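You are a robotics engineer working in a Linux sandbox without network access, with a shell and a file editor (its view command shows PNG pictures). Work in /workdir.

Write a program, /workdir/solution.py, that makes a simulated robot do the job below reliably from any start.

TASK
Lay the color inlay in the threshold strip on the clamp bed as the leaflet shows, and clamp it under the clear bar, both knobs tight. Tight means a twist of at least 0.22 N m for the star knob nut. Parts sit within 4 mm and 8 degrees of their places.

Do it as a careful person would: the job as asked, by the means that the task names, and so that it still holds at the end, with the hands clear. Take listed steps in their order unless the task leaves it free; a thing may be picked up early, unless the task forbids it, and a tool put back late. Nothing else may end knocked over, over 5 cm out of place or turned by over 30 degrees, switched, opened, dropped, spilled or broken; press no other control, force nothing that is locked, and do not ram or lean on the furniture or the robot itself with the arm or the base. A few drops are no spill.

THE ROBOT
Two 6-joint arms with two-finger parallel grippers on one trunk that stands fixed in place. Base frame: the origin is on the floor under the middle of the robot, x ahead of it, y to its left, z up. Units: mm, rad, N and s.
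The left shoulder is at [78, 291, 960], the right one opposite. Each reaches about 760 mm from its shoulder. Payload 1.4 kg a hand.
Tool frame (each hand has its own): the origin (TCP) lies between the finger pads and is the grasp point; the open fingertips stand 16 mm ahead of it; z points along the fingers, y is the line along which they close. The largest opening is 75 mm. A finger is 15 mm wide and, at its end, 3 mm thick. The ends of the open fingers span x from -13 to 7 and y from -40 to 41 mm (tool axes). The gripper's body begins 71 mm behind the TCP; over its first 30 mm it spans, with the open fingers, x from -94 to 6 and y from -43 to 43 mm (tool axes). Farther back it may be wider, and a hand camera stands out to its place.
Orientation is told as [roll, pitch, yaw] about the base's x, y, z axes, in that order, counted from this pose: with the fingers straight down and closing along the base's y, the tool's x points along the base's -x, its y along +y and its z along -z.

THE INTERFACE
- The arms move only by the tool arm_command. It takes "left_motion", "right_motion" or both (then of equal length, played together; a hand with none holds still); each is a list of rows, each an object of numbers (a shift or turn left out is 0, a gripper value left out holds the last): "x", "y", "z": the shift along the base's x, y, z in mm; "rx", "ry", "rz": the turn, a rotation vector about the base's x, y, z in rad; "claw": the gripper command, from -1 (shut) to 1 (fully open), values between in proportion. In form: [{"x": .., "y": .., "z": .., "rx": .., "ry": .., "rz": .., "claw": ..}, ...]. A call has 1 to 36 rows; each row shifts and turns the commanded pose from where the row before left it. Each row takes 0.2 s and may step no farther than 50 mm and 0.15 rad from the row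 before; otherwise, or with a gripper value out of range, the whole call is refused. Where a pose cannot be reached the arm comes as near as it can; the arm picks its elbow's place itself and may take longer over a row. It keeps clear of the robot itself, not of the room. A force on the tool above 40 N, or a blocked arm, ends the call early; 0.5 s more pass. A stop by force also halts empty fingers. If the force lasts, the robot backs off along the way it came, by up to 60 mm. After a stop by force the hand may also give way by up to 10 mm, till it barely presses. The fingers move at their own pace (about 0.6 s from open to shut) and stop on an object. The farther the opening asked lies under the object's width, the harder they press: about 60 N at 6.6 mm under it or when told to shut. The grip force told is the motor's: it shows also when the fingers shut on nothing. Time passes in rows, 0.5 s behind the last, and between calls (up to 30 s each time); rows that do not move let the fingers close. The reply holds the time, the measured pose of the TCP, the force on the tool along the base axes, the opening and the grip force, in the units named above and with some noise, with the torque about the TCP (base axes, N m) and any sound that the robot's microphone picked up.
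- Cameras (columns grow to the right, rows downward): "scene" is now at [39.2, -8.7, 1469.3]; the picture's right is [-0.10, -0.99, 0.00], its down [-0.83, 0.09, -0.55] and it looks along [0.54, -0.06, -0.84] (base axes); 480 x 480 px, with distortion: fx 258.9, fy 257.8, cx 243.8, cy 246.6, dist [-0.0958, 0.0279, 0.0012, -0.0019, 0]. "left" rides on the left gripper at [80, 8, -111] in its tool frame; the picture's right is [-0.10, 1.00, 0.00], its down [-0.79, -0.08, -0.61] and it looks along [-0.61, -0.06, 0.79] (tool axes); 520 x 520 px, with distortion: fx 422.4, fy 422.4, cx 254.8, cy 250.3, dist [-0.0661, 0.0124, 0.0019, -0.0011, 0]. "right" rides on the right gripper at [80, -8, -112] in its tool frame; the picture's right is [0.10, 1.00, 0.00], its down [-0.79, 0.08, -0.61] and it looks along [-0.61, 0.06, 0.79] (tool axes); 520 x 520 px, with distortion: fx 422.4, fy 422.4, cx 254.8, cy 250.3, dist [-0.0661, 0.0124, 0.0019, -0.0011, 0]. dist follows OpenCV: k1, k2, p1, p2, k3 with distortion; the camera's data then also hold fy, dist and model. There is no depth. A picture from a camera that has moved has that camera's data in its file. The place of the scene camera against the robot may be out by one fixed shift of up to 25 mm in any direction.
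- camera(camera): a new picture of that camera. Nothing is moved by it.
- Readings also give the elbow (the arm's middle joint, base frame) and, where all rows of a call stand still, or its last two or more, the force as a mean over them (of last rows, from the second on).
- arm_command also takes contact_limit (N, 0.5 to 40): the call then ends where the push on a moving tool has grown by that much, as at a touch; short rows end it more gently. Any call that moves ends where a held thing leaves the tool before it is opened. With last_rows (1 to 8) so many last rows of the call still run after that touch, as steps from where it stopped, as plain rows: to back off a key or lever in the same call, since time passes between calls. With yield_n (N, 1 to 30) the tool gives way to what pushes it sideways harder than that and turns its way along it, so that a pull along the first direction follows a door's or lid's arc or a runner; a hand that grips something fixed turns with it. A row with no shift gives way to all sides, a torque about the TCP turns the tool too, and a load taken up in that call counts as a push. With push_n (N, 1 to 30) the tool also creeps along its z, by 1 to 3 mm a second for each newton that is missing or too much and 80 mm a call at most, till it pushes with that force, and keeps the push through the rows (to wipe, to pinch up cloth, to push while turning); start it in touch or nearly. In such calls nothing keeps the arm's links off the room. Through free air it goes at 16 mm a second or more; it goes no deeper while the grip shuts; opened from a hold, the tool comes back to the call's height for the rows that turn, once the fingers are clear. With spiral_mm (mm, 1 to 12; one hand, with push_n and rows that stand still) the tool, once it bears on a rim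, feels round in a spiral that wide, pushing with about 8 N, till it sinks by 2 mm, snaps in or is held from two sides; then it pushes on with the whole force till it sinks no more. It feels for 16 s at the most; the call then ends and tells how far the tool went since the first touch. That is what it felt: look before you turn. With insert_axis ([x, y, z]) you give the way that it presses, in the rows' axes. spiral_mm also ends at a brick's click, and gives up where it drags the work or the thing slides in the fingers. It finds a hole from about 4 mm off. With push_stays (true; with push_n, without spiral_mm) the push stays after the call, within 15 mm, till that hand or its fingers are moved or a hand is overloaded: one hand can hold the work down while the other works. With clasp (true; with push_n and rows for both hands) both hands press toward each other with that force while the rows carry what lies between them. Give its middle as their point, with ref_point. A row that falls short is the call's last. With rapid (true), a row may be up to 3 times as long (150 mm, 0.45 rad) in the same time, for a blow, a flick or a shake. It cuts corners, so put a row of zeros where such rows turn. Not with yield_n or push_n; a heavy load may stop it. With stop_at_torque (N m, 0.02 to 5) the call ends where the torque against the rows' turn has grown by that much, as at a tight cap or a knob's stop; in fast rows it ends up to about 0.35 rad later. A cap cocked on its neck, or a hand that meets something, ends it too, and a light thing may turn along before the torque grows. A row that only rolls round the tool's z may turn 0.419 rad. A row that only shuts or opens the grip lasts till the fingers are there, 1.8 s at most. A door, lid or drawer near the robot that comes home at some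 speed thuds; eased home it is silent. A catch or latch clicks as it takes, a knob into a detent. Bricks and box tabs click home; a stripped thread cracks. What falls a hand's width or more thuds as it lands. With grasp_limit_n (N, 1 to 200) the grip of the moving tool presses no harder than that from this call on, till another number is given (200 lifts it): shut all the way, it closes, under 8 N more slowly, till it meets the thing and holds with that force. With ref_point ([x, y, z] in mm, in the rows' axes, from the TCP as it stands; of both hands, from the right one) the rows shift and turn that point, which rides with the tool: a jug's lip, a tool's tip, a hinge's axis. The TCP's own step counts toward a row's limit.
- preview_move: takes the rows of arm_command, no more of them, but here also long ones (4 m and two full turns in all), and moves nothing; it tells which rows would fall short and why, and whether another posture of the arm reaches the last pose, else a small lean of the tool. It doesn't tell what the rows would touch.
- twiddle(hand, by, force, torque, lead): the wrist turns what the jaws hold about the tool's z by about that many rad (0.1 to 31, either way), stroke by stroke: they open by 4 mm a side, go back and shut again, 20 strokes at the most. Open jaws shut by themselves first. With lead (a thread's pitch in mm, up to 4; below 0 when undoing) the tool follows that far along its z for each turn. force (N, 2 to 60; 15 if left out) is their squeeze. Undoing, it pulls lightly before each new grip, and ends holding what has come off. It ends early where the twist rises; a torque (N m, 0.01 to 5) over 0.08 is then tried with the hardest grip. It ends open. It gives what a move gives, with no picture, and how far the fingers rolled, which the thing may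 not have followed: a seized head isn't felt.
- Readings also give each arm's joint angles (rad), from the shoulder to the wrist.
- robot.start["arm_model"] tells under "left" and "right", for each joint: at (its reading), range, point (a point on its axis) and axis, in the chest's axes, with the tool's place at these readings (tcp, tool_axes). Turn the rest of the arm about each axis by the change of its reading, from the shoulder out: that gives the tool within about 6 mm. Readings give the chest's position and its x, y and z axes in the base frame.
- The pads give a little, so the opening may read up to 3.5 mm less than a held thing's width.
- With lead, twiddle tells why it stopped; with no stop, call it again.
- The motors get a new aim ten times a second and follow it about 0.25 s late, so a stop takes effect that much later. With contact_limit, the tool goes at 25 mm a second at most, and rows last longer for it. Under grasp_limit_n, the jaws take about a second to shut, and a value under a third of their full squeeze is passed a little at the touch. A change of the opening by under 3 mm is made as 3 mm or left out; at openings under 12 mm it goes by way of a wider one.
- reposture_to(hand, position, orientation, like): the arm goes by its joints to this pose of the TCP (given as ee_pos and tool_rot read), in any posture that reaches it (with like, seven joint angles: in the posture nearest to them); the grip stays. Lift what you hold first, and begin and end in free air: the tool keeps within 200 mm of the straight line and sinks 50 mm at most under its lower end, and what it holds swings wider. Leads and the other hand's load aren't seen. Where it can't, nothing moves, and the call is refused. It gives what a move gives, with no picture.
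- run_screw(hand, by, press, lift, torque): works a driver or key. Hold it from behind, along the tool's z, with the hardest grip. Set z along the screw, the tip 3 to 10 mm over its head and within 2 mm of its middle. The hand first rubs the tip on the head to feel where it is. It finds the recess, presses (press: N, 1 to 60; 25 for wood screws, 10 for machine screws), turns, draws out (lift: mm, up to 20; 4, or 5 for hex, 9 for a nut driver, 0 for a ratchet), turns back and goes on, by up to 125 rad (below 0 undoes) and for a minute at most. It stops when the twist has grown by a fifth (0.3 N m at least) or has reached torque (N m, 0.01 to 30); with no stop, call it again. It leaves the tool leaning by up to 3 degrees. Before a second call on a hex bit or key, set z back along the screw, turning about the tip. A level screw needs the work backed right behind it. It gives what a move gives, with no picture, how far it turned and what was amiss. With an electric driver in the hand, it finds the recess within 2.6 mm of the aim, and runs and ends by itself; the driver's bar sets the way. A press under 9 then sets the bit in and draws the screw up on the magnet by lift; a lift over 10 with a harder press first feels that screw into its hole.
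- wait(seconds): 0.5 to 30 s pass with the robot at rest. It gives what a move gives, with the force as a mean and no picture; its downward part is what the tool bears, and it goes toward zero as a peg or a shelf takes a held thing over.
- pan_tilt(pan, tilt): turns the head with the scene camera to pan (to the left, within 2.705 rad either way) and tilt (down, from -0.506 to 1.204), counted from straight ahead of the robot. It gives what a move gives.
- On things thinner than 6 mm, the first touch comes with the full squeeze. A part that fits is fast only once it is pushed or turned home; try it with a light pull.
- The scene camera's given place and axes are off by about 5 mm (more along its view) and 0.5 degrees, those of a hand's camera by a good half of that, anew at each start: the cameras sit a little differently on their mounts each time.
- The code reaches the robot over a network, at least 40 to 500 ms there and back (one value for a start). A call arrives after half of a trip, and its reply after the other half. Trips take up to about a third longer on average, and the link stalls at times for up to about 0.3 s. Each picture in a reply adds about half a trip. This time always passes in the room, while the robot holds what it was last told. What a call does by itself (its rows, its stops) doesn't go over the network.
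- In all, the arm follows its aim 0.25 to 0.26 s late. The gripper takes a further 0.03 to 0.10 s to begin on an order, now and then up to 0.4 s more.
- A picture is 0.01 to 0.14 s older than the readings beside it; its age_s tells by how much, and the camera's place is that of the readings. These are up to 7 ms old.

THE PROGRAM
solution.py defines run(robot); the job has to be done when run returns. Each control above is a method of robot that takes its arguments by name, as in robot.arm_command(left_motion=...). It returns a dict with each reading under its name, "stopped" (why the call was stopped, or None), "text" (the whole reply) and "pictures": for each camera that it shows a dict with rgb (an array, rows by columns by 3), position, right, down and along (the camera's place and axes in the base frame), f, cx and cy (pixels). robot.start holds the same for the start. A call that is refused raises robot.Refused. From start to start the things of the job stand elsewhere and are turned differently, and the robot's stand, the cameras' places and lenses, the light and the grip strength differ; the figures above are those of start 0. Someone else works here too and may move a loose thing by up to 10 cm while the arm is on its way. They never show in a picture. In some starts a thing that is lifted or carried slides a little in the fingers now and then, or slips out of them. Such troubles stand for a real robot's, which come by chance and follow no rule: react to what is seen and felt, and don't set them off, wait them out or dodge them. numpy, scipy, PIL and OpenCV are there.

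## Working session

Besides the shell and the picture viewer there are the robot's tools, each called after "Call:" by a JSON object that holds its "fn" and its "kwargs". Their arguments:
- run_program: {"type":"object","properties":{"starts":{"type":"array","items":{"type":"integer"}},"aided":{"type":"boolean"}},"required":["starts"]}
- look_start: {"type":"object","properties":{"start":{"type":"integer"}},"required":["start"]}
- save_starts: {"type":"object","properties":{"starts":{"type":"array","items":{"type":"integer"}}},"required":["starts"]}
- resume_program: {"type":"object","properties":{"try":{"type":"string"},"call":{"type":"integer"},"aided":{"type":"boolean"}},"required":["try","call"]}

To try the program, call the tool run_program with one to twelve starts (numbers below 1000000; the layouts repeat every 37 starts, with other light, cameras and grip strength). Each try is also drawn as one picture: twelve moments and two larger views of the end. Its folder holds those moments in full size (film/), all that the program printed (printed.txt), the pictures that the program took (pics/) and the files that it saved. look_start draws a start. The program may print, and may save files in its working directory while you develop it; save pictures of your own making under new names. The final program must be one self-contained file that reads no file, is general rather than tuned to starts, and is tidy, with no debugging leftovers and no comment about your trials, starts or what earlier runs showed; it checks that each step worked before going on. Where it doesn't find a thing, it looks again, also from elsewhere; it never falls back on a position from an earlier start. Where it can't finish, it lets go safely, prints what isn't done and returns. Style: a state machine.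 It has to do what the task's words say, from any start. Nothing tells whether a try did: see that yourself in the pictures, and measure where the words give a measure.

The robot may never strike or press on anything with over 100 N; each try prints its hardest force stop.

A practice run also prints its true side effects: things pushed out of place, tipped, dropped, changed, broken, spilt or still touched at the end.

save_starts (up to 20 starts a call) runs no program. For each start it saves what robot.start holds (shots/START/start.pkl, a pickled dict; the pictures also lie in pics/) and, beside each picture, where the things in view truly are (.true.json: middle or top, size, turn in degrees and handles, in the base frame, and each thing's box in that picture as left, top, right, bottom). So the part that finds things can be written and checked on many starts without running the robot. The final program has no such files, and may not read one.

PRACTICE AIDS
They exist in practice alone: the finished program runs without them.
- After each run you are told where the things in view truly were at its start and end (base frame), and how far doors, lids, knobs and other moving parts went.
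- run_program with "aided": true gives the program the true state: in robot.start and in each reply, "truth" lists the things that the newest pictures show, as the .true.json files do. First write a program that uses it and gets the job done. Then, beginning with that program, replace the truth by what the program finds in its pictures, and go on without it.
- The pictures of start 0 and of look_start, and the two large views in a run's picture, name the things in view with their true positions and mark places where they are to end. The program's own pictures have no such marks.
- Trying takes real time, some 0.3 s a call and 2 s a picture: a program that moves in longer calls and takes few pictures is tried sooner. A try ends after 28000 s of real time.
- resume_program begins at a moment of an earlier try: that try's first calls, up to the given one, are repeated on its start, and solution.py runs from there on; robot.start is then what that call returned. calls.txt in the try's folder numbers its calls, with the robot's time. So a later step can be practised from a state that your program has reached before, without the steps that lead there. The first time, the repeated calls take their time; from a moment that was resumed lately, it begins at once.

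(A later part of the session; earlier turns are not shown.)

Call:
{"fn": "run_program", "kwargs": {"starts": [27,28,29,30,31,32,33,34,35,36]}}

```text
start 27: the program ran to its end; ended at 3104 s after 1065 calls; force stops 0; side effects: none; picture: runs/051_start27/film.png
truly, at the start (base frame, mm): grooved threshold strip middle [296.0, 79.0, 758.0], turned 90.0 degrees; blue inlay piece middle [355.0, 357.0, 758.0], turned 150.0 degrees; blue inlay piece middle [282.0, -240.0, 754.0], turned -76.0 degrees; brown inlay piece middle [494.0, -288.0, 758.0], turned -57.0 degrees; brown inlay piece middle [416.0, -413.0, 758.0], turned 170.0 degrees; green inlay piece middle [591.0, -230.0, 758.0], turned 57.0 degrees; green inlay piece middle [503.0, 230.0, 758.0], turned -177.0 degrees; pink inlay piece middle [332.0, 282.0, 758.0], turned 2.0 degrees; pink inlay piece middle [556.0, 207.0, 758.0], turned -128.0 degrees; black inlay piece middle [563.0, 305.0, 758.0], turned -133.0 degrees; black inlay piece middle [278.0, -346.0, 753.0], turned -41.0 degrees; clear pressure bar middle [567.0, -20.0, 758.0], turned -90.0 degrees; star knob nut middle [497.0, 304.0, 763.0], turned 0.0 degrees; star knob nut middle [327.0, -411.0, 763.0], turned 94.0 degrees; inlay clamp bed middle [467.0, -20.0, 782.0], turned -90.0 degrees; inlay parts board middle [447.0, -20.0, 746.0], turned -90.0 degrees
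truly, at the end (base frame, mm): grooved threshold strip middle [467.0, -19.0, 778.0], turned 90.0 degrees; blue inlay piece middle [467.0, -31.0, 787.0], turned 90.0 degrees; blue inlay piece middle [468.0, -6.0, 787.0], turned -90.0 degrees; brown inlay piece middle [468.0, 19.0, 787.0], turned 90.0 degrees; brown inlay piece middle [467.0, -57.0, 787.0], turned -90.0 degrees; green inlay piece middle [468.0, -80.0, 787.0], turned -90.0 degrees; green inlay piece middle [467.0, 43.0, 787.0], turned 90.0 degrees; pink inlay piece middle [468.0, -104.0, 787.0], turned -90.0 degrees; pink inlay piece middle [467.0, 66.0, 787.0], turned 90.0 degrees; black inlay piece middle [468.0, 87.0, 787.0], turned 90.0 degrees; black inlay piece middle [467.0, -124.0, 787.0], turned -90.0 degrees; clear pressure bar middle [469.0, -20.0, 799.0], turned -90.0 degrees; star knob nut middle [468.0, 133.0, 817.0], turned -96.0 degrees; star knob nut middle [468.0, -171.0, 817.0], turned -56.0 degrees; folded crew t-shirt middle [471.0, -809.0, 769.0], turned -89.0 degrees; folded crew t-shirt middle [488.0, -804.0, 749.0], turned -91.0 degrees
The inlay is laid and clamped.

start 28: the program ran to its end; ended at 2492 s after 1037 calls; force stops 0; side effects: none; picture: runs/051_start28/film.png
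truly, at the start (base frame, mm): grooved threshold strip middle [402.0, -70.0, 758.0], turned -90.0 degrees; blue inlay piece middle [356.0, 328.0, 758.0], turned 103.0 degrees; blue inlay piece middle [473.0, -432.0, 758.0], turned -67.0 degrees; brown inlay piece middle [528.0, -297.0, 758.0], turned -47.0 degrees; brown inlay piece middle [466.0, -312.0, 758.0], turned 149.0 degrees; green inlay piece middle [667.0, -280.0, 750.0], turned 170.0 degrees; green inlay piece middle [516.0, 176.0, 758.0], turned 155.0 degrees; pink inlay piece middle [478.0, 231.0, 758.0], turned -168.0 degrees; pink inlay piece middle [352.0, 218.0, 758.0], turned -13.0 degrees; black inlay piece middle [466.0, 309.0, 758.0], turned -168.0 degrees; black inlay piece middle [349.0, -309.0, 758.0], turned -113.0 degrees; clear pressure bar middle [663.0, -68.0, 756.0], turned 70.0 degrees; star knob nut middle [585.0, 198.0, 763.0], turned -150.0 degrees; star knob nut middle [590.0, -356.0, 763.0], turned -6.0 degrees; inlay parts board middle [497.0, -70.0, 746.0], turned -90.0 degrees; inlay clamp bed middle [517.0, -70.0, 782.0], turned -90.0 degrees
truly, at the end (base frame, mm): grooved threshold strip middle [516.0, -69.0, 778.0], turned 90.0 degrees; blue inlay piece middle [516.0, -57.0, 787.0], turned 91.0 degrees; blue inlay piece middle [517.0, -81.0, 787.0], turned -91.0 degrees; brown inlay piece middle [516.0, -31.0, 787.0], turned 90.0 degrees; brown inlay piece middle [516.0, -107.0, 787.0], turned -90.0 degrees; green inlay piece middle [517.0, -130.0, 787.0], turned -90.0 degrees; green inlay piece middle [516.0, -8.0, 787.0], turned 90.0 degrees; pink inlay piece middle [517.0, -154.0, 787.0], turned 90.0 degrees; pink inlay piece middle [517.0, 16.0, 787.0], turned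 -90.0 degrees; black inlay piece middle [517.0, 36.0, 787.0], turned 90.0 degrees; black inlay piece middle [516.0, -174.0, 787.0], turned -90.0 degrees; clear pressure bar middle [517.0, -69.0, 799.0], turned -90.0 degrees; star knob nut middle [517.0, 83.0, 817.0], turned 112.0 degrees; star knob nut middle [516.0, -221.0, 817.0], turned -150.0 degrees
The inlay is laid and clamped.

start 29: the program ran to its end; ended at 3953 s after 1809 calls; force stops 1, the hardest at 40 N; side effects: none; picture: runs/051_start29/film.png
truly, at the start (base frame, mm): grooved threshold strip middle [424.0, 15.0, 758.0], turned 111.0 degrees; blue inlay piece middle [490.0, 423.0, 758.0], turned 71.0 degrees; blue inlay piece middle [669.0, -282.0, 758.0], turned 17.0 degrees; brown inlay piece middle [449.0, -195.0, 758.0], turned -159.0 degrees; brown inlay piece middle [564.0, -359.0, 758.0], turned -30.0 degrees; green inlay piece middle [724.0, -185.0, 746.0], turned -89.0 degrees; green inlay piece middle [417.0, 285.0, 758.0], turned -176.0 degrees; pink inlay piece middle [576.0, 281.0, 758.0], turned 59.0 degrees; pink inlay piece middle [636.0, 344.0, 758.0], turned -130.0 degrees; black inlay piece middle [546.0, 445.0, 753.0], turned 40.0 degrees; black inlay piece middle [498.0, -257.0, 758.0], turned 84.0 degrees; clear pressure bar middle [747.0, 97.0, 746.0], turned 86.0 degrees; star knob nut middle [416.0, 423.0, 763.0], turned -76.0 degrees; star knob nut middle [378.0, -167.0, 752.0], turned 86.0 degrees; inlay parts board middle [547.0, 30.0, 746.0], turned -90.0 degrees; inlay clamp bed middle [567.0, 30.0, 782.0], turned -90.0 degrees
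truly, at the end (base frame, mm): grooved threshold strip middle [567.0, 30.0, 778.0], turned 90.0 degrees; blue inlay piece middle [567.0, 17.0, 787.0], turned -91.0 degrees; blue inlay piece middle [567.0, 43.0, 787.0], turned 89.0 degrees; brown inlay piece middle [568.0, 68.0, 787.0], turned 90.0 degrees; brown inlay piece middle [567.0, -7.0, 787.0], turned -90.0 degrees; green inlay piece middle [567.0, -31.0, 787.0], turned -90.0 degrees; green inlay piece middle [567.0, 91.0, 787.0], turned 90.0 degrees; pink inlay piece middle [567.0, 115.0, 787.0], turned -90.0 degrees; pink inlay piece middle [567.0, -55.0, 787.0], turned 90.0 degrees; black inlay piece middle [568.0, 136.0, 787.0], turned 90.0 degrees; black inlay piece middle [566.0, -75.0, 787.0], turned -90.0 degrees; clear pressure bar middle [568.0, 31.0, 799.0], turned 89.0 degrees; star knob nut middle [568.0, 182.0, 817.0], turned -173.0 degrees; star knob nut middle [565.0, -122.0, 817.0], turned -14.0 degrees
The inlay is laid and clamped.

start 30: the program ran to its end; ended at 2230 s after 926 calls; force stops 3, the hardest at 40 N; side effects: none; picture: runs/051_start30/film.png
truly, at the start (base frame, mm): grooved threshold strip middle [432.0, -82.0, 758.0], turned 109.0 degrees; blue inlay piece middle [617.0, 212.0, 758.0], turned -79.0 degrees; blue inlay piece middle [528.0, -256.0, 758.0], turned -81.0 degrees; brown inlay piece middle [468.0, -304.0, 758.0], turned -99.0 degrees; brown inlay piece middle [640.0, -340.0, 758.0], turned -59.0 degrees; green inlay piece middle [579.0, -338.0, 758.0], turned -37.0 degrees; green inlay piece middle [395.0, 365.0, 758.0], turned 55.0 degrees; pink inlay piece middle [638.0, 330.0, 758.0], turned 158.0 degrees; pink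 inlay piece middle [509.0, 235.0, 758.0], turned -117.0 degrees; black inlay piece middle [535.0, 340.0, 758.0], turned -10.0 degrees; black inlay piece middle [718.0, -234.0, 752.0], turned -19.0 degrees; clear pressure bar middle [735.0, -10.0, 752.0], turned -97.0 degrees; star knob nut middle [576.0, 279.0, 763.0], turned 43.0 degrees; star knob nut middle [441.0, -406.0, 763.0], turned 101.0 degrees; inlay parts board middle [547.0, -20.0, 746.0], turned -90.0 degrees; inlay clamp bed middle [567.0, -20.0, 782.0], turned -90.0 degrees
truly, at the end (base frame, mm): grooved threshold strip middle [567.0, -19.0, 778.0], turned -90.0 degrees; blue inlay piece middle [566.0, -7.0, 787.0], turned -91.0 degrees; blue inlay piece middle [566.0, -32.0, 787.0], turned -90.0 degrees; brown inlay piece middle [566.0, 18.0, 787.0], turned 90.0 degrees; brown inlay piece middle [566.0, -57.0, 787.0], turned -90.0 degrees; green inlay piece middle [567.0, -81.0, 787.0], turned -90.0 degrees; green inlay piece middle [566.0, 42.0, 787.0], turned 90.0 degrees; pink inlay piece middle [567.0, -104.0, 787.0], turned -90.0 degrees; pink inlay piece middle [567.0, 65.0, 787.0], turned 90.0 degrees; black inlay piece middle [567.0, 86.0, 787.0], turned 90.0 degrees; black inlay piece middle [567.0, -125.0, 787.0], turned -90.0 degrees; clear pressure bar middle [738.0, -11.0, 752.0], turned -97.0 degrees; star knob nut middle [576.0, 279.0, 763.0], turned 43.0 degrees; star knob nut middle [441.0, -406.0, 763.0], turned 101.0 degrees
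Not done: laying a bar, laying a knob, laying a knob, tightening the knobs (the bar is not where it was).

start 31: the program ran to its end; ended at 1873 s after 877 calls; force stops 0; side effects: none; picture: runs/051_start31/film.png
truly, at the start (base frame, mm): grooved threshold strip middle [302.0, -120.0, 758.0], turned -90.0 degrees; blue inlay piece middle [243.0, 271.0, 758.0], turned 126.0 degrees; blue inlay piece middle [387.0, -542.0, 746.0], turned -26.0 degrees; brown inlay piece middle [326.0, -405.0, 758.0], turned 103.0 degrees; brown inlay piece middle [225.0, -454.0, 746.0], turned -172.0 degrees; green inlay piece middle [529.0, -348.0, 758.0], turned -98.0 degrees; green inlay piece middle [503.0, 159.0, 758.0], turned -102.0 degrees; pink inlay piece middle [419.0, 217.0, 758.0], turned 59.0 degrees; pink inlay piece middle [267.0, 166.0, 758.0], turned -40.0 degrees; black inlay piece middle [395.0, 303.0, 746.0], turned 9.0 degrees; black inlay piece middle [257.0, -546.0, 746.0], turned -172.0 degrees; clear pressure bar middle [580.0, -126.0, 754.0], turned -104.0 degrees; star knob nut middle [362.0, 140.0, 763.0], turned -30.0 degrees; star knob nut middle [417.0, -330.0, 763.0], turned 65.0 degrees; inlay clamp bed middle [417.0, -120.0, 782.0], turned -90.0 degrees; inlay parts board middle [397.0, -120.0, 746.0], turned -90.0 degrees
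truly, at the end (base frame, mm): grooved threshold strip middle [417.0, -120.0, 778.0], turned -90.0 degrees; blue inlay piece middle [417.0, -108.0, 787.0], turned -90.0 degrees; blue inlay piece middle [417.0, -133.0, 787.0], turned 89.0 degrees; brown inlay piece middle [417.0, -82.0, 787.0], turned 90.0 degrees; brown inlay piece middle [416.0, -158.0, 787.0], turned -90.0 degrees; green inlay piece middle [417.0, -181.0, 787.0], turned -90.0 degrees; green inlay piece middle [416.0, -59.0, 787.0], turned 90.0 degrees; pink inlay piece middle [417.0, -205.0, 787.0], turned 90.0 degrees; pink inlay piece middle [417.0, -35.0, 787.0], turned 90.0 degrees; black inlay piece middle [417.0, -15.0, 787.0], turned 90.0 degrees; black inlay piece middle [416.0, -226.0, 787.0], turned -90.0 degrees; clear pressure bar middle [418.0, -119.0, 799.0], turned -90.0 degrees; star knob nut middle [417.0, 32.0, 817.0], turned 141.0 degrees; star knob nut middle [417.0, -272.0, 817.0], turned -129.0 degrees; towel middle [583.0, 405.0, 763.0], its own corners [[664.0, 427.0, 761.0], [506.0, 473.0, 745.0], [493.0, 392.0, 745.0], [663.0, 343.0, 779.0]], 23% lying open; towel tub middle [582.0, 408.0, 770.0], turned -90.0 degrees
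The inlay is laid and clamped.

start 32: the program ran to its end; ended at 2118 s after 941 calls; force stops 0; side effects: none; picture: runs/051_start32/film.png
truly, at the start (base frame, mm): grooved threshold strip middle [307.0, 67.0, 758.0], turned 93.0 degrees; blue inlay piece middle [402.0, 234.0, 758.0], turned -35.0 degrees; blue inlay piece middle [454.0, -258.0, 758.0], turned -133.0 degrees; brown inlay piece middle [454.0, -483.0, 746.0], turned -127.0 degrees; brown inlay piece middle [565.0, -228.0, 758.0], turned -36.0 degrees; green inlay piece middle [309.0, -323.0, 758.0], turned -157.0 degrees; green inlay piece middle [448.0, 401.0, 750.0], turned 136.0 degrees; pink inlay piece middle [329.0, 322.0, 758.0], turned -28.0 degrees; pink inlay piece middle [507.0, 359.0, 758.0], turned 177.0 degrees; black inlay piece middle [471.0, 294.0, 758.0], turned -129.0 degrees; black inlay piece middle [411.0, -393.0, 758.0], turned -49.0 degrees; clear pressure bar middle [624.0, -13.0, 755.0], turned 78.0 degrees; star knob nut middle [559.0, 245.0, 763.0], turned -127.0 degrees; star knob nut middle [263.0, -243.0, 755.0], turned -141.0 degrees
truly, at the end (base frame, mm): grooved threshold strip middle [467.0, -20.0, 778.0], turned 90.0 degrees; blue inlay piece middle [468.0, -7.0, 787.0], turned -90.0 degrees; blue inlay piece middle [467.0, -32.0, 787.0], turned -90.0 degrees; brown inlay piece middle [468.0, -57.0, 787.0], turned -91.0 degrees; brown inlay piece middle [468.0, 18.0, 787.0], turned 90.0 degrees; green inlay piece middle [467.0, -81.0, 787.0], turned -90.0 degrees; green inlay piece middle [467.0, 41.0, 787.0], turned 90.0 degrees; pink inlay piece middle [468.0, 65.0, 787.0], turned -90.0 degrees; pink inlay piece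 middle [467.0, -105.0, 787.0], turned 90.0 degrees; black inlay piece middle [468.0, 85.0, 787.0], turned 90.0 degrees; black inlay piece middle [467.0, -125.0, 787.0], turned -90.0 degrees; clear pressure bar middle [468.0, -19.0, 799.0], turned 90.0 degrees; star knob nut middle [467.0, 132.0, 817.0], turned 94.0 degrees; star knob nut middle [467.0, -172.0, 817.0], turned 158.0 degrees; folded crew t-shirt middle [471.0, -809.0, 769.0], turned -89.0 degrees
The inlay is laid and clamped.

start 33: the program ran to its end; ended at 2481 s after 1027 calls; force stops 0; side effects: none; picture: runs/051_start33/film.png
truly, at the start (base frame, mm): grooved threshold strip middle [402.0, -70.0, 758.0], turned -90.0 degrees; blue inlay piece middle [537.0, 324.0, 758.0], turned -30.0 degrees; blue inlay piece middle [504.0, -436.0, 758.0], turned -105.0 degrees; brown inlay piece middle [442.0, -430.0, 758.0], turned 175.0 degrees; brown inlay piece middle [624.0, -289.0, 758.0], turned -132.0 degrees; green inlay piece middle [558.0, -367.0, 758.0], turned 114.0 degrees; green inlay piece middle [563.0, 182.0, 758.0], turned 15.0 degrees; pink inlay piece middle [464.0, 157.0, 758.0], turned 162.0 degrees; pink inlay piece middle [445.0, 246.0, 758.0], turned 75.0 degrees; black inlay piece middle [397.0, 312.0, 758.0], turned -74.0 degrees; black inlay piece middle [321.0, -402.0, 751.0], turned -64.0 degrees; clear pressure bar middle [627.0, 0.0, 758.0], turned 93.0 degrees; star knob nut middle [601.0, 256.0, 763.0], turned -89.0 degrees; star knob nut middle [328.0, -274.0, 757.0], turned 167.0 degrees
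truly, at the end (base frame, mm): grooved threshold strip middle [516.0, -70.0, 778.0], turned 90.0 degrees; blue inlay piece middle [516.0, -59.0, 787.0], turned -90.0 degrees; blue inlay piece middle [516.0, -83.0, 787.0], turned -90.0 degrees; brown inlay piece middle [516.0, -108.0, 787.0], turned -90.0 degrees; brown inlay piece middle [516.0, -33.0, 787.0], turned 89.0 degrees; green inlay piece middle [516.0, -131.0, 787.0], turned -90.0 degrees; green inlay piece middle [516.0, -9.0, 787.0], turned 90.0 degrees; pink inlay piece middle [517.0, 15.0, 787.0], turned 90.0 degrees; pink inlay piece middle [516.0, -155.0, 787.0], turned -90.0 degrees; black inlay piece middle [517.0, 35.0, 787.0], turned 90.0 degrees; black inlay piece middle [516.0, -175.0, 787.0], turned -90.0 degrees; clear pressure bar middle [517.0, -70.0, 799.0], turned -90.0 degrees; star knob nut middle [517.0, 82.0, 817.0], turned -173.0 degrees; star knob nut middle [516.0, -222.0, 817.0], turned -95.0 degrees
The inlay is laid and clamped.

start 34: the program ran to its end; ended at 3376 s after 1642 calls; force stops 0; side effects: none; picture: runs/051_start34/film.png
truly, at the start (base frame, mm): grooved threshold strip middle [452.0, -70.0, 758.0], turned -90.0 degrees; blue inlay piece middle [437.0, 160.0, 758.0], turned -80.0 degrees; blue inlay piece middle [667.0, -291.0, 758.0], turned -176.0 degrees; brown inlay piece middle [480.0, -360.0, 758.0], turned 67.0 degrees; brown inlay piece middle [375.0, -282.0, 750.0], turned 173.0 degrees; green inlay piece middle [471.0, -503.0, 746.0], turned 92.0 degrees; green inlay piece middle [507.0, 160.0, 758.0], turned -85.0 degrees; pink inlay piece middle [642.0, 248.0, 758.0], turned -30.0 degrees; pink inlay piece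 middle [434.0, 248.0, 758.0], turned -6.0 degrees; black inlay piece middle [583.0, 165.0, 758.0], turned -74.0 degrees; black inlay piece middle [538.0, -438.0, 758.0], turned -10.0 degrees; clear pressure bar middle [667.0, -70.0, 758.0], turned -90.0 degrees; star knob nut middle [576.0, 292.0, 763.0], turned -114.0 degrees; star knob nut middle [377.0, -417.0, 755.0], turned -72.0 degrees; inlay parts board middle [547.0, -70.0, 746.0], turned -90.0 degrees; inlay clamp bed middle [567.0, -70.0, 782.0], turned -90.0 degrees
truly, at the end (base frame, mm): grooved threshold strip middle [566.0, -70.0, 778.0], turned -90.0 degrees; blue inlay piece middle [566.0, -59.0, 787.0], turned -91.0 degrees; blue inlay piece middle [566.0, -84.0, 787.0], turned 90.0 degrees; brown inlay piece middle [566.0, -108.0, 787.0], turned -90.0 degrees; brown inlay piece middle [566.0, -33.0, 787.0], turned 90.0 degrees; green inlay piece middle [566.0, -131.0, 787.0], turned -90.0 degrees; green inlay piece middle [566.0, -9.0, 787.0], turned 90.0 degrees; pink inlay piece middle [566.0, 15.0, 787.0], turned -90.0 degrees; pink inlay piece middle [566.0, -155.0, 787.0], turned 90.0 degrees; black inlay piece middle [566.0, 35.0, 787.0], turned 90.0 degrees; black inlay piece middle [566.0, -176.0, 787.0], turned -90.0 degrees; clear pressure bar middle [567.0, -69.0, 799.0], turned -90.0 degrees; star knob nut middle [567.0, 82.0, 817.0], turned 94.0 degrees; star knob nut middle [566.0, -222.0, 817.0], turned -66.0 degrees
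The inlay is laid and clamped.

start 35: the program ran to its end; ended at 2266 s after 1053 calls; force stops 0; side effects: none; picture: runs/051_start35/film.png
truly, at the start (base frame, mm): grooved threshold strip middle [402.0, -20.0, 758.0], turned -90.0 degrees; blue inlay piece middle [418.0, -403.0, 758.0], turned -54.0 degrees; brown inlay piece middle [394.0, -472.0, 746.0], turned -81.0 degrees; brown inlay piece middle [546.0, -349.0, 758.0], turned 9.0 degrees; green inlay piece middle [642.0, -223.0, 758.0], turned 69.0 degrees; green inlay piece middle [382.0, 379.0, 758.0], turned -106.0 degrees; pink inlay piece middle [465.0, 219.0, 758.0], turned -5.0 degrees; pink inlay piece middle [361.0, 312.0, 758.0], turned -49.0 degrees; black inlay piece middle [564.0, 298.0, 758.0], turned 77.0 degrees; black inlay piece middle [346.0, -262.0, 758.0], turned 105.0 degrees; clear pressure bar middle [658.0, 90.0, 756.0], turned -92.0 degrees; star knob nut middle [497.0, 289.0, 763.0], turned 42.0 degrees; star knob nut middle [583.0, -237.0, 763.0], turned 171.0 degrees; inlay clamp bed middle [517.0, -20.0, 782.0], turned -90.0 degrees; inlay parts board middle [497.0, -20.0, 746.0], turned -90.0 degrees
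truly, at the end (base frame, mm): grooved threshold strip middle [517.0, -19.0, 778.0], turned -90.0 degrees; blue inlay piece middle [517.0, -7.0, 787.0], turned 90.0 degrees; blue inlay piece middle [517.0, -32.0, 787.0], turned -91.0 degrees; brown inlay piece middle [517.0, -56.0, 787.0], turned -90.0 degrees; brown inlay piece middle [517.0, 19.0, 787.0], turned 90.0 degrees; green inlay piece middle [517.0, -80.0, 787.0], turned -90.0 degrees; green inlay piece middle [517.0, 42.0, 787.0], turned 90.0 degrees; pink inlay piece middle [517.0, -104.0, 787.0], turned -90.0 degrees; pink inlay piece middle [517.0, 66.0, 787.0], turned 90.0 degrees; black inlay piece middle [517.0, 86.0, 787.0], turned 90.0 degrees; black inlay piece middle [516.0, -124.0, 787.0], turned -90.0 degrees; clear pressure bar middle [518.0, -19.0, 799.0], turned -90.0 degrees; star knob nut middle [517.0, 132.0, 817.0], turned -159.0 degrees; star knob nut middle [516.0, -172.0, 817.0], turned 64.0 degrees
The inlay is laid and clamped.

start 36: the program ran to its end; ended at 4055 s after 1692 calls; force stops 0; side effects: none; picture: runs/051_start36/film.png
truly, at the start (base frame, mm): grooved threshold strip middle [386.0, 13.0, 757.0], turned 93.0 degrees; blue inlay piece middle [405.0, 206.0, 758.0], turned -154.0 degrees; blue inlay piece middle [573.0, -225.0, 758.0], turned 98.0 degrees; brown inlay piece middle [443.0, -239.0, 758.0], turned -92.0 degrees; brown inlay piece middle [498.0, -366.0, 758.0], turned 130.0 degrees; green inlay piece middle [566.0, -344.0, 758.0], turned 67.0 degrees; green inlay piece middle [507.0, 210.0, 758.0], turned -85.0 degrees; pink inlay piece middle [550.0, 303.0, 758.0], turned -138.0 degrees; pink inlay piece middle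 [639.0, 278.0, 758.0], turned -32.0 degrees; black inlay piece middle [582.0, 229.0, 758.0], turned -49.0 degrees; black inlay piece middle [373.0, -294.0, 749.0], turned 42.0 degrees; clear pressure bar middle [715.0, 13.0, 755.0], turned -97.0 degrees; star knob nut middle [370.0, 344.0, 757.0], turned -84.0 degrees; star knob nut middle [682.0, -298.0, 763.0], turned 8.0 degrees
truly, at the end (base frame, mm): grooved threshold strip middle [567.0, -20.0, 778.0], turned -90.0 degrees; blue inlay piece middle [566.0, -9.0, 787.0], turned -90.0 degrees; blue inlay piece middle [567.0, -34.0, 787.0], turned 90.0 degrees; brown inlay piece middle [566.0, 17.0, 787.0], turned 89.0 degrees; brown inlay piece middle [566.0, -58.0, 787.0], turned -90.0 degrees; green inlay piece middle [567.0, -81.0, 787.0], turned -90.0 degrees; green inlay piece middle [566.0, 41.0, 787.0], turned 90.0 degrees; pink inlay piece middle [567.0, -105.0, 787.0], turned 90.0 degrees; pink inlay piece middle [566.0, 65.0, 787.0], turned -90.0 degrees; black inlay piece middle [567.0, 85.0, 787.0], turned 90.0 degrees; black inlay piece middle [566.0, -126.0, 787.0], turned -90.0 degrees; clear pressure bar middle [568.0, -21.0, 799.0], turned -90.0 degrees; star knob nut middle [567.0, 132.0, 817.0], turned 5.0 degrees; star knob nut middle [566.0, -172.0, 817.0], turned -130.0 degrees
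The inlay is laid and clamped.
```

```bash
cd /workdir && cp solution.py bak/14/final_solution.py && ls runs/051_start30 && tail -n 5 runs/051_start30/printed.txt && ls runs/051_start30/pics | grep png | sort -n | tail -70 | tr '\n' ' '; echo; tail -n 12 runs/051_start30/calls.txt; grep -vc 'arm_command$\|camera$' runs/051_start30/calls.txt; grep -v 'arm_command$\|camera$' runs/051_start30/calls.txt | head
```

```text
calls.txt
film
film.png
pics
printed.txt
solution.py
Not done: laying a bar, laying a knob, laying a knob, tightening the knobs (the bar is not where it was).
755_left.png 757_left.png 760_right.png 764_left.png 767_right.png 774_left.png 777_right.png 781_left.png 782_right.png 790_right.png 793_left.png 796_right.png 798_right.png 801_left.png 804_right.png 807_left.png 809_left.png 812_right.png 815_left.png 819_right.png 826_left.png 829_right.png 833_left.png 834_right.png 840_right.png 844_left.png 847_right.png 849_right.png 852_left.png 855_right.png 858_left.png 861_right.png 863_right.png 866_left.png 868_left.png 871_right.png 876_left.png 877_right.png 883_right.png 886_left.png 889_right.png 891_right.png 894_left.png 897_right.png 900_left.png 903_right.png 905_right.png 908_left.png 912_right.png 914_right.png 928_right.png 931_left.png 934_right.png 941_left.png 944_right.png 949_left.png 950_right.png 956_right.png 959_left.png 962_right.png 964_right.png 967_left.png 970_right.png 973_left.png 976_right.png 978_right.png 981_left.png 985_right.png 989_left.png 990_right.png 
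915 2196.4 s arm_command
916 2196.6 s camera
917 2205.3 s arm_command
918 2213.3 s arm_command
919 2214.2 s arm_command
920 2214.5 s camera
921 2214.8 s camera
922 2216.4 s arm_command
923 2218.7 s arm_command
924 2219.8 s arm_command
925 2224.8 s arm_command
926 2229.7 s arm_command
0
```

View /workdir/runs/051_start30/film.png

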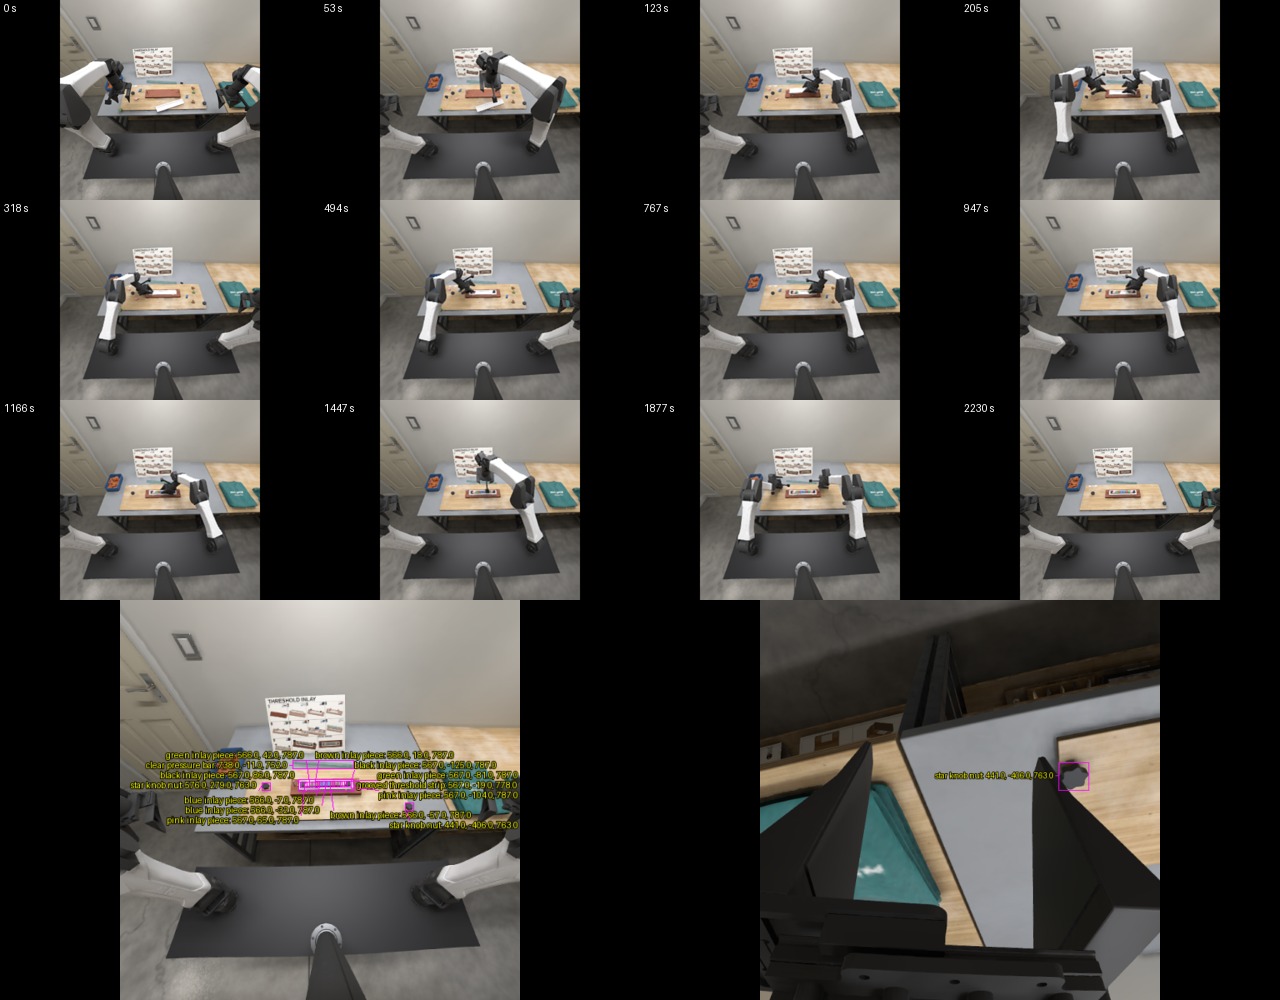

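```bash
cd /workdir && md5sum solution.py bak/14/final_solution.py && wc -l src/*.py && cat dev/build.sh && cat src/82_clasp.py
```

```text
01881b6f06e308be43c4e3e3b288b2db  solution.py
01881b6f06e308be43c4e3e3b288b2db  bak/14/final_solution.py
    14 src/00_head.py
   176 src/10_geom.py
   341 src/20_arm.py
   123 src/30_view.py
   180 src/40_things.py
   126 src/50_fit.py
   341 src/55_find.py
   404 src/60_bench.py
   225 src/70_plan.py
   438 src/80_work.py
   196 src/82_clasp.py
   108 src/85_screw.py
   223 src/90_job.py
  2895 total
#!/bin/bash
# usage: build.sh final | build.sh [extra files]
cd /workdir
if [ "$1" = final ]; then cat src/*.py | grep -v '#dbg$' > solution.py; else cat src/*.py dev/debug.py "$@" > solution.py; fi
python3 -c "compile(open('solution.py').read(),'s','exec')" && wc -l solution.py
python3 dev/lint.py


# ----------------------------------------------------------------- the bar behind the bed

def leftward(bar):
    """The bar's pose with its x to the left, so that its y points toward the robot."""
    return bar.T if bar.T[1, 0] > 0 else bar.T @ HALF_TURN


def find_again(bench, bar, arms):
    """Makes sure with the hands' cameras that the bar is where it was, and measures it anew."""
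    T = refit_slab([bench.look(arm) for arm in arms], BAR, bar.T, bench.covers([bar]), 14, 0.45)
    bar.forget()
    if T is None:
        raise Setback("the bar is not where it was")
    bar.T = T


class Tow:
    """One stroke of shut fingers that brings the bar to where it is easier to take.

    Hooked over its far edge, they draw it near and in line with the bed; beyond the board they may
    bear on its top instead, which takes less reach. Once it is in line, they push it by its end toward
    the middle between the arms. At its near end they merely swivel it, which is done only if it is
    needed to get any grip at all. The places where earlier strokes have jammed are avoided.
    """

    HOOK, DRAG = 12.0, np.array([-1.4, 0.0, -4.0])

    def __init__(self, bench, bar, needed, jams):
        self.bench, self.bar, self.cost, self.start, self.jams = bench, bar, np.inf, leftward(bar), jams
        self.spots = (-120, -90) * bool(needed) + (-45, 0, 40, 80, 120)
        yaws, rolls = degrees(-180, 165, 15), degrees(0, 70, 5)
        R = attitude(yaws[:, None], 0.0, rolls)
        for (first, last, force, extra), arm in itertools.product(self.strokes(), bench.arms):
            ends = [pose(point - FINGER_LENGTH * R[..., 2], R) for point in (first, last)]
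            costs = [posture_cost(arm, poses) + 3 * rolls for poses in ends]
            for cost, poses, obstacles in zip(costs, ends, (bench.obstacles(), bench.obstacles([bar]))):
                if (can := np.isfinite(cost)).any():
                    cost[can] += room_cost(hand_room(arm, shifted(poses[can], 3 * UP), 0, obstacles))
            total = costs[0].min(axis=1) + costs[1].min(axis=1) + extra
            total += 8 * sum(np.linalg.norm(jam - first) < 45 for jam in jams)
            if total.min() < self.cost:
                yaw, self.cost, self.arm, self.force = total.argmin(), total.min(), arm, force
                self.first, self.last = (poses[yaw, cost[yaw].argmin()] for poses, cost in zip(ends, costs))
        log("tow", self.cost, *([self.arm.name, describe(self.first), self.first[:3, 3], describe(self.last), self.last[:3, 3]] if np.isfinite(self.cost) else []))  #dbg

    def strokes(self):
        """Where the fingertips might start and end, with which force, and how much less that would be worth.

        Strokes that tip the bar over the board's edge are kept short, lest its raised end ride up on the bed.
        """
        T, (length, width, height) = self.start, BAR_SIZE
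        left, right = apply(T, np.outer((1, -1), (length / 2, 0, 0)))[:, 0]
        on_table = T[2, 3] < TABLE + 2
        line = BOARD_HIGH[0] + width / 2 if on_table else np.clip(min(left, right), 80, 112)
        if max(left, right) > line + 25:
            holds = [(along, width / 2 + self.HOOK, height - 1, -2.5 * UP, 0) for along in self.spots]
            holds += [(along, -5, height + 2, self.DRAG, 2) for along in self.spots
                      if on_table or along > 0 and T[0, 3] > BOARD_HIGH[0] + 15]
            for along, beyond, level, force, extra in holds:
                first = apply(T, (along * np.sign(left - right), -beyond, level))
                last = np.array([line + beyond, first[1], TABLE * on_table + level])
                if first[0] > BOARD_HIGH[0] + width / 2 and not on_table:
                    last[0] = max(last[0], first[0] - max(min(left, right) - 80, 20))
                if first[0] > last[0] + 12:
                    yield first, last, force, extra + 5 * (along <= 0) + abs(along - 70) / 60
            return
        aside = np.mean([apply(arm.model.base, shoulder(arm.side))[1] for arm in self.bench.arms]) - T[1, 3]
        slides = np.sign(aside) * np.arange(10, min(abs(aside), 150), 10)
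        slid = T @ pose(np.outer(slides, (1, 0, 0)))
        room = clearance(slid, BAR.surface, self.bench.bodies([self.bar])) if len(slides) else []
        for slide in slides[np.cumprod(np.greater(room, 5)) > 0][3:][::-3]:
            first = apply(T, (-np.sign(slide) * (length / 2 + 14), 0, 6))
            yield first, first + (slide + 7 * np.sign(slide)) * T[:3, 0], -0.3 * UP, -abs(slide) / 20

    def draw(self):
        bench, arm, bar = self.bench, self.arm, self.bar
        bench.use(arm)
        bench.travel(arm, raised(self.first, 60), FULL_OPENING)
        find_again(bench, bar, [arm])
        before, jam = leftward(bar), None
        first = shifted(self.first, before[:3, 3] - self.start[:3, 3])
        arm.set_opening(0, 30)
        arm.settle(shifted(first, 12 * UP), 1.5)
        arm.press(first, self.force * UP)
        bar.forget()
        stroke = offset(self.last, first)
        way, length = unit(stroke[:3] * (1, 1, 0)), np.linalg.norm(stroke[:2])
        most_lag = 7 + 15 * abs(way[1])
        for T in nudged(first, np.outer(np.linspace(0, 1, 2 + int(1.3 * length / most_lag))[1:], stroke)):
            if arm.press(T, self.force, 4)[:3] @ way < -most_lag:
                jam = arm.tool
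                break
        log("  towed", show(offset(arm.tool, self.last)), self.force, jam is not None)  #dbg
        arm.relax()
        arm.move(shifted(arm.tool, 50 * UP - 6 * way), 8)
        bench.search([bar], bar.last_place)
        if bar.T is not None and abs(apply(leftward(bar), BAR.corners) - apply(before, BAR.corners)).max() < 6:
            jam = self.first
        if jam is not None:
            self.jams.append(apply(jam, FINGER_LENGTH * UP))


class Clasp:
    """Brings the bar to the board's front, pressed end to end between the shut fingers of both hands.

    It serves where the bar lies too far off for one hand to close across it. The hands lean out to
    get there and may come more upright on the way back, so that the bar lands on an edge and settles.
    """

    FORCE, GAP, HIGH = 7.0, 9.0, STUD_TOP + 32

    def __init__(self, bench, planner):
        self.bench, self.bar = bench, planner.thing
        self.roll = math.atan2(*leftward(self.bar)[2, 1:3])
        self.cost, options = np.inf, [self.holds_at_rest(arm) for arm in bench.arms]
        places = planner.stage_places()[:, 6] + abs(np.array(STAGE)[:, 1] - self.bar.middle[1] / 2) / 90
        for place, roll in itertools.product(cheapest(places, 7), np.minimum(self.roll + degrees(0, 36, 12), 0.85)):
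            middle = STAGE[place] + (6 + 15 * abs(math.sin(roll))) * UP
            landing = pose(middle, rot_y(roll) @ rot_z(math.pi / 2)) @ pose(-BAR.middle)
            costs = [cost + self.cost_along(arm, self.way(landing)[3:], holds, -1)
                     for arm, (holds, cost) in zip(bench.arms, options)]
            cost = max(cost.min() for cost in costs) + 2 * abs(roll) + places[place] - places.min()
            if cost < self.cost:
                self.cost, self.landing = cost, landing
                self.holds = [holds[cost.argmin()] for (holds, _), cost in zip(options, costs)]
        log("clasp", self.cost, *([self.landing[:3, 3], np.degrees(tilt(self.landing)), [describe(h) for h in self.holds]] if np.isfinite(self.cost) else []))  #dbg

    def way(self, landing):
        """The bar's poses: at rest, just lifted, high up, over the bed, high in front, landed."""
        start = leftward(self.bar)
        level = pose(start[:3, 3], rot_z(heading(start)) @ rot_x(self.roll))
        high, front = (shifted(T, (self.HIGH - T[2, 3]) * UP) for T in (level, landing))
        return np.array([start, shifted(start, 25 * UP), high, nudged(high, offset(front, high) / 2), front, landing])

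    def cost_along(self, arm, way, holds, low):
        """For each hold: the worst posture on the way, and how cramped it is at the way's low pose."""
        poses = way[:, None] @ holds
        cost = posture_cost(arm, poses).max(axis=0)
        if (can := np.isfinite(cost)).any():
            for gap in (0, self.GAP):
                beside = poses[low, can] @ pose((-gap, 0, 0))
                cost[can] += room_cost(hand_room(arm, beside, 0, self.bench.obstacles([self.bar]))) / 4
        return cost

    def holds_at_rest(self, arm):
        """Poses, in the bar's frame, at which a hand lays its fingers' edges flat against its end; and their costs."""
        R = attitude(0.0, 0.0, degrees(-65, 65, 2.5))
        at = (BAR_SIZE[0] / 2 + FINGER_EDGE, 0, 2) - fingertips(R, BAR_SIZE[2] - 2) * (0, 1, 1)
        holds = pose(R=rot_z(math.pi * (arm.side > 0))) @ pose(at, R)
        return holds, self.cost_along(arm, self.way(np.eye(4))[:3], holds, 0)

    def beside(self, T, hold, height):
        return raised(T @ hold @ pose((-self.GAP, 0, 0)), height)

    def lead(self, start, end, forces=(FORCE, FORCE), gaps=(0, 0)):
        """Leads both hands with the bar from one pose to another, while their force and their gap to its ends change.

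        Returns the bar's middle, and whether the hands are as far apart as the bar is long.
        """
        shares = np.r_[0, eased(max(10, int(distance(end, start)[0] / 9)))]
        poses = nudged(start, np.outer(shares, offset(end, start)))
        force, gap = between(*np.transpose([forces, gaps]), shares).T
        parts = {}
        for arm, hold in zip(self.bench.arms, self.holds):
            inward = arm.side * poses[:, :3, 0]
            parts[arm] = arm.way_along(shifted(poses @ hold, -gap[:, None] * inward), force[:, None] * inward)
        play(parts, 2)
        left, right = (apply(arm.tool @ inverse(hold), BAR.middle) for arm, hold in zip(self.bench.arms, self.holds))
        log("  clasp", *[show(offset(arm.tool, end @ hold)) for arm, hold in zip(self.bench.arms, self.holds)])  #dbg
        return (left + right) / 2, (left - right) @ end[:3, 0] > -3 * self.FORCE

    def carry(self):
        bench, bar = self.bench, self.bar
        for arm, hold in zip(bench.arms, self.holds):
            bench.travel(arm, self.beside(leftward(bar), hold, 60), FULL_OPENING)
        find_again(bench, bar, bench.arms)
        for arm, hold in zip(bench.arms, self.holds):
            arm.set_opening(0, 30)
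            arm.settle(self.beside(leftward(bar), hold, 22), 2.0)
            arm.press(self.beside(leftward(bar), hold, 0))
        find_again(bench, bar, bench.arms)
        way = self.way(self.landing)
        bar.forget()
        self.lead(way[0], way[0], (0, self.FORCE), (self.GAP, 0))
        for start, end in zip(way, way[1:]):
            bar.last_place, held = self.lead(start, end)
            [peek(bench, arm) for arm in bench.arms[:1]]  #dbg
            if not held:
                break
        self.lead(end, end, (self.FORCE, 0), (0, self.GAP))
        for arm, hold in zip(bench.arms, self.holds):
            arm.move(self.beside(end, hold, 50), 8, FULL_OPENING)
        if not held:
            raise Setback("the bar slipped from between the hands")
```

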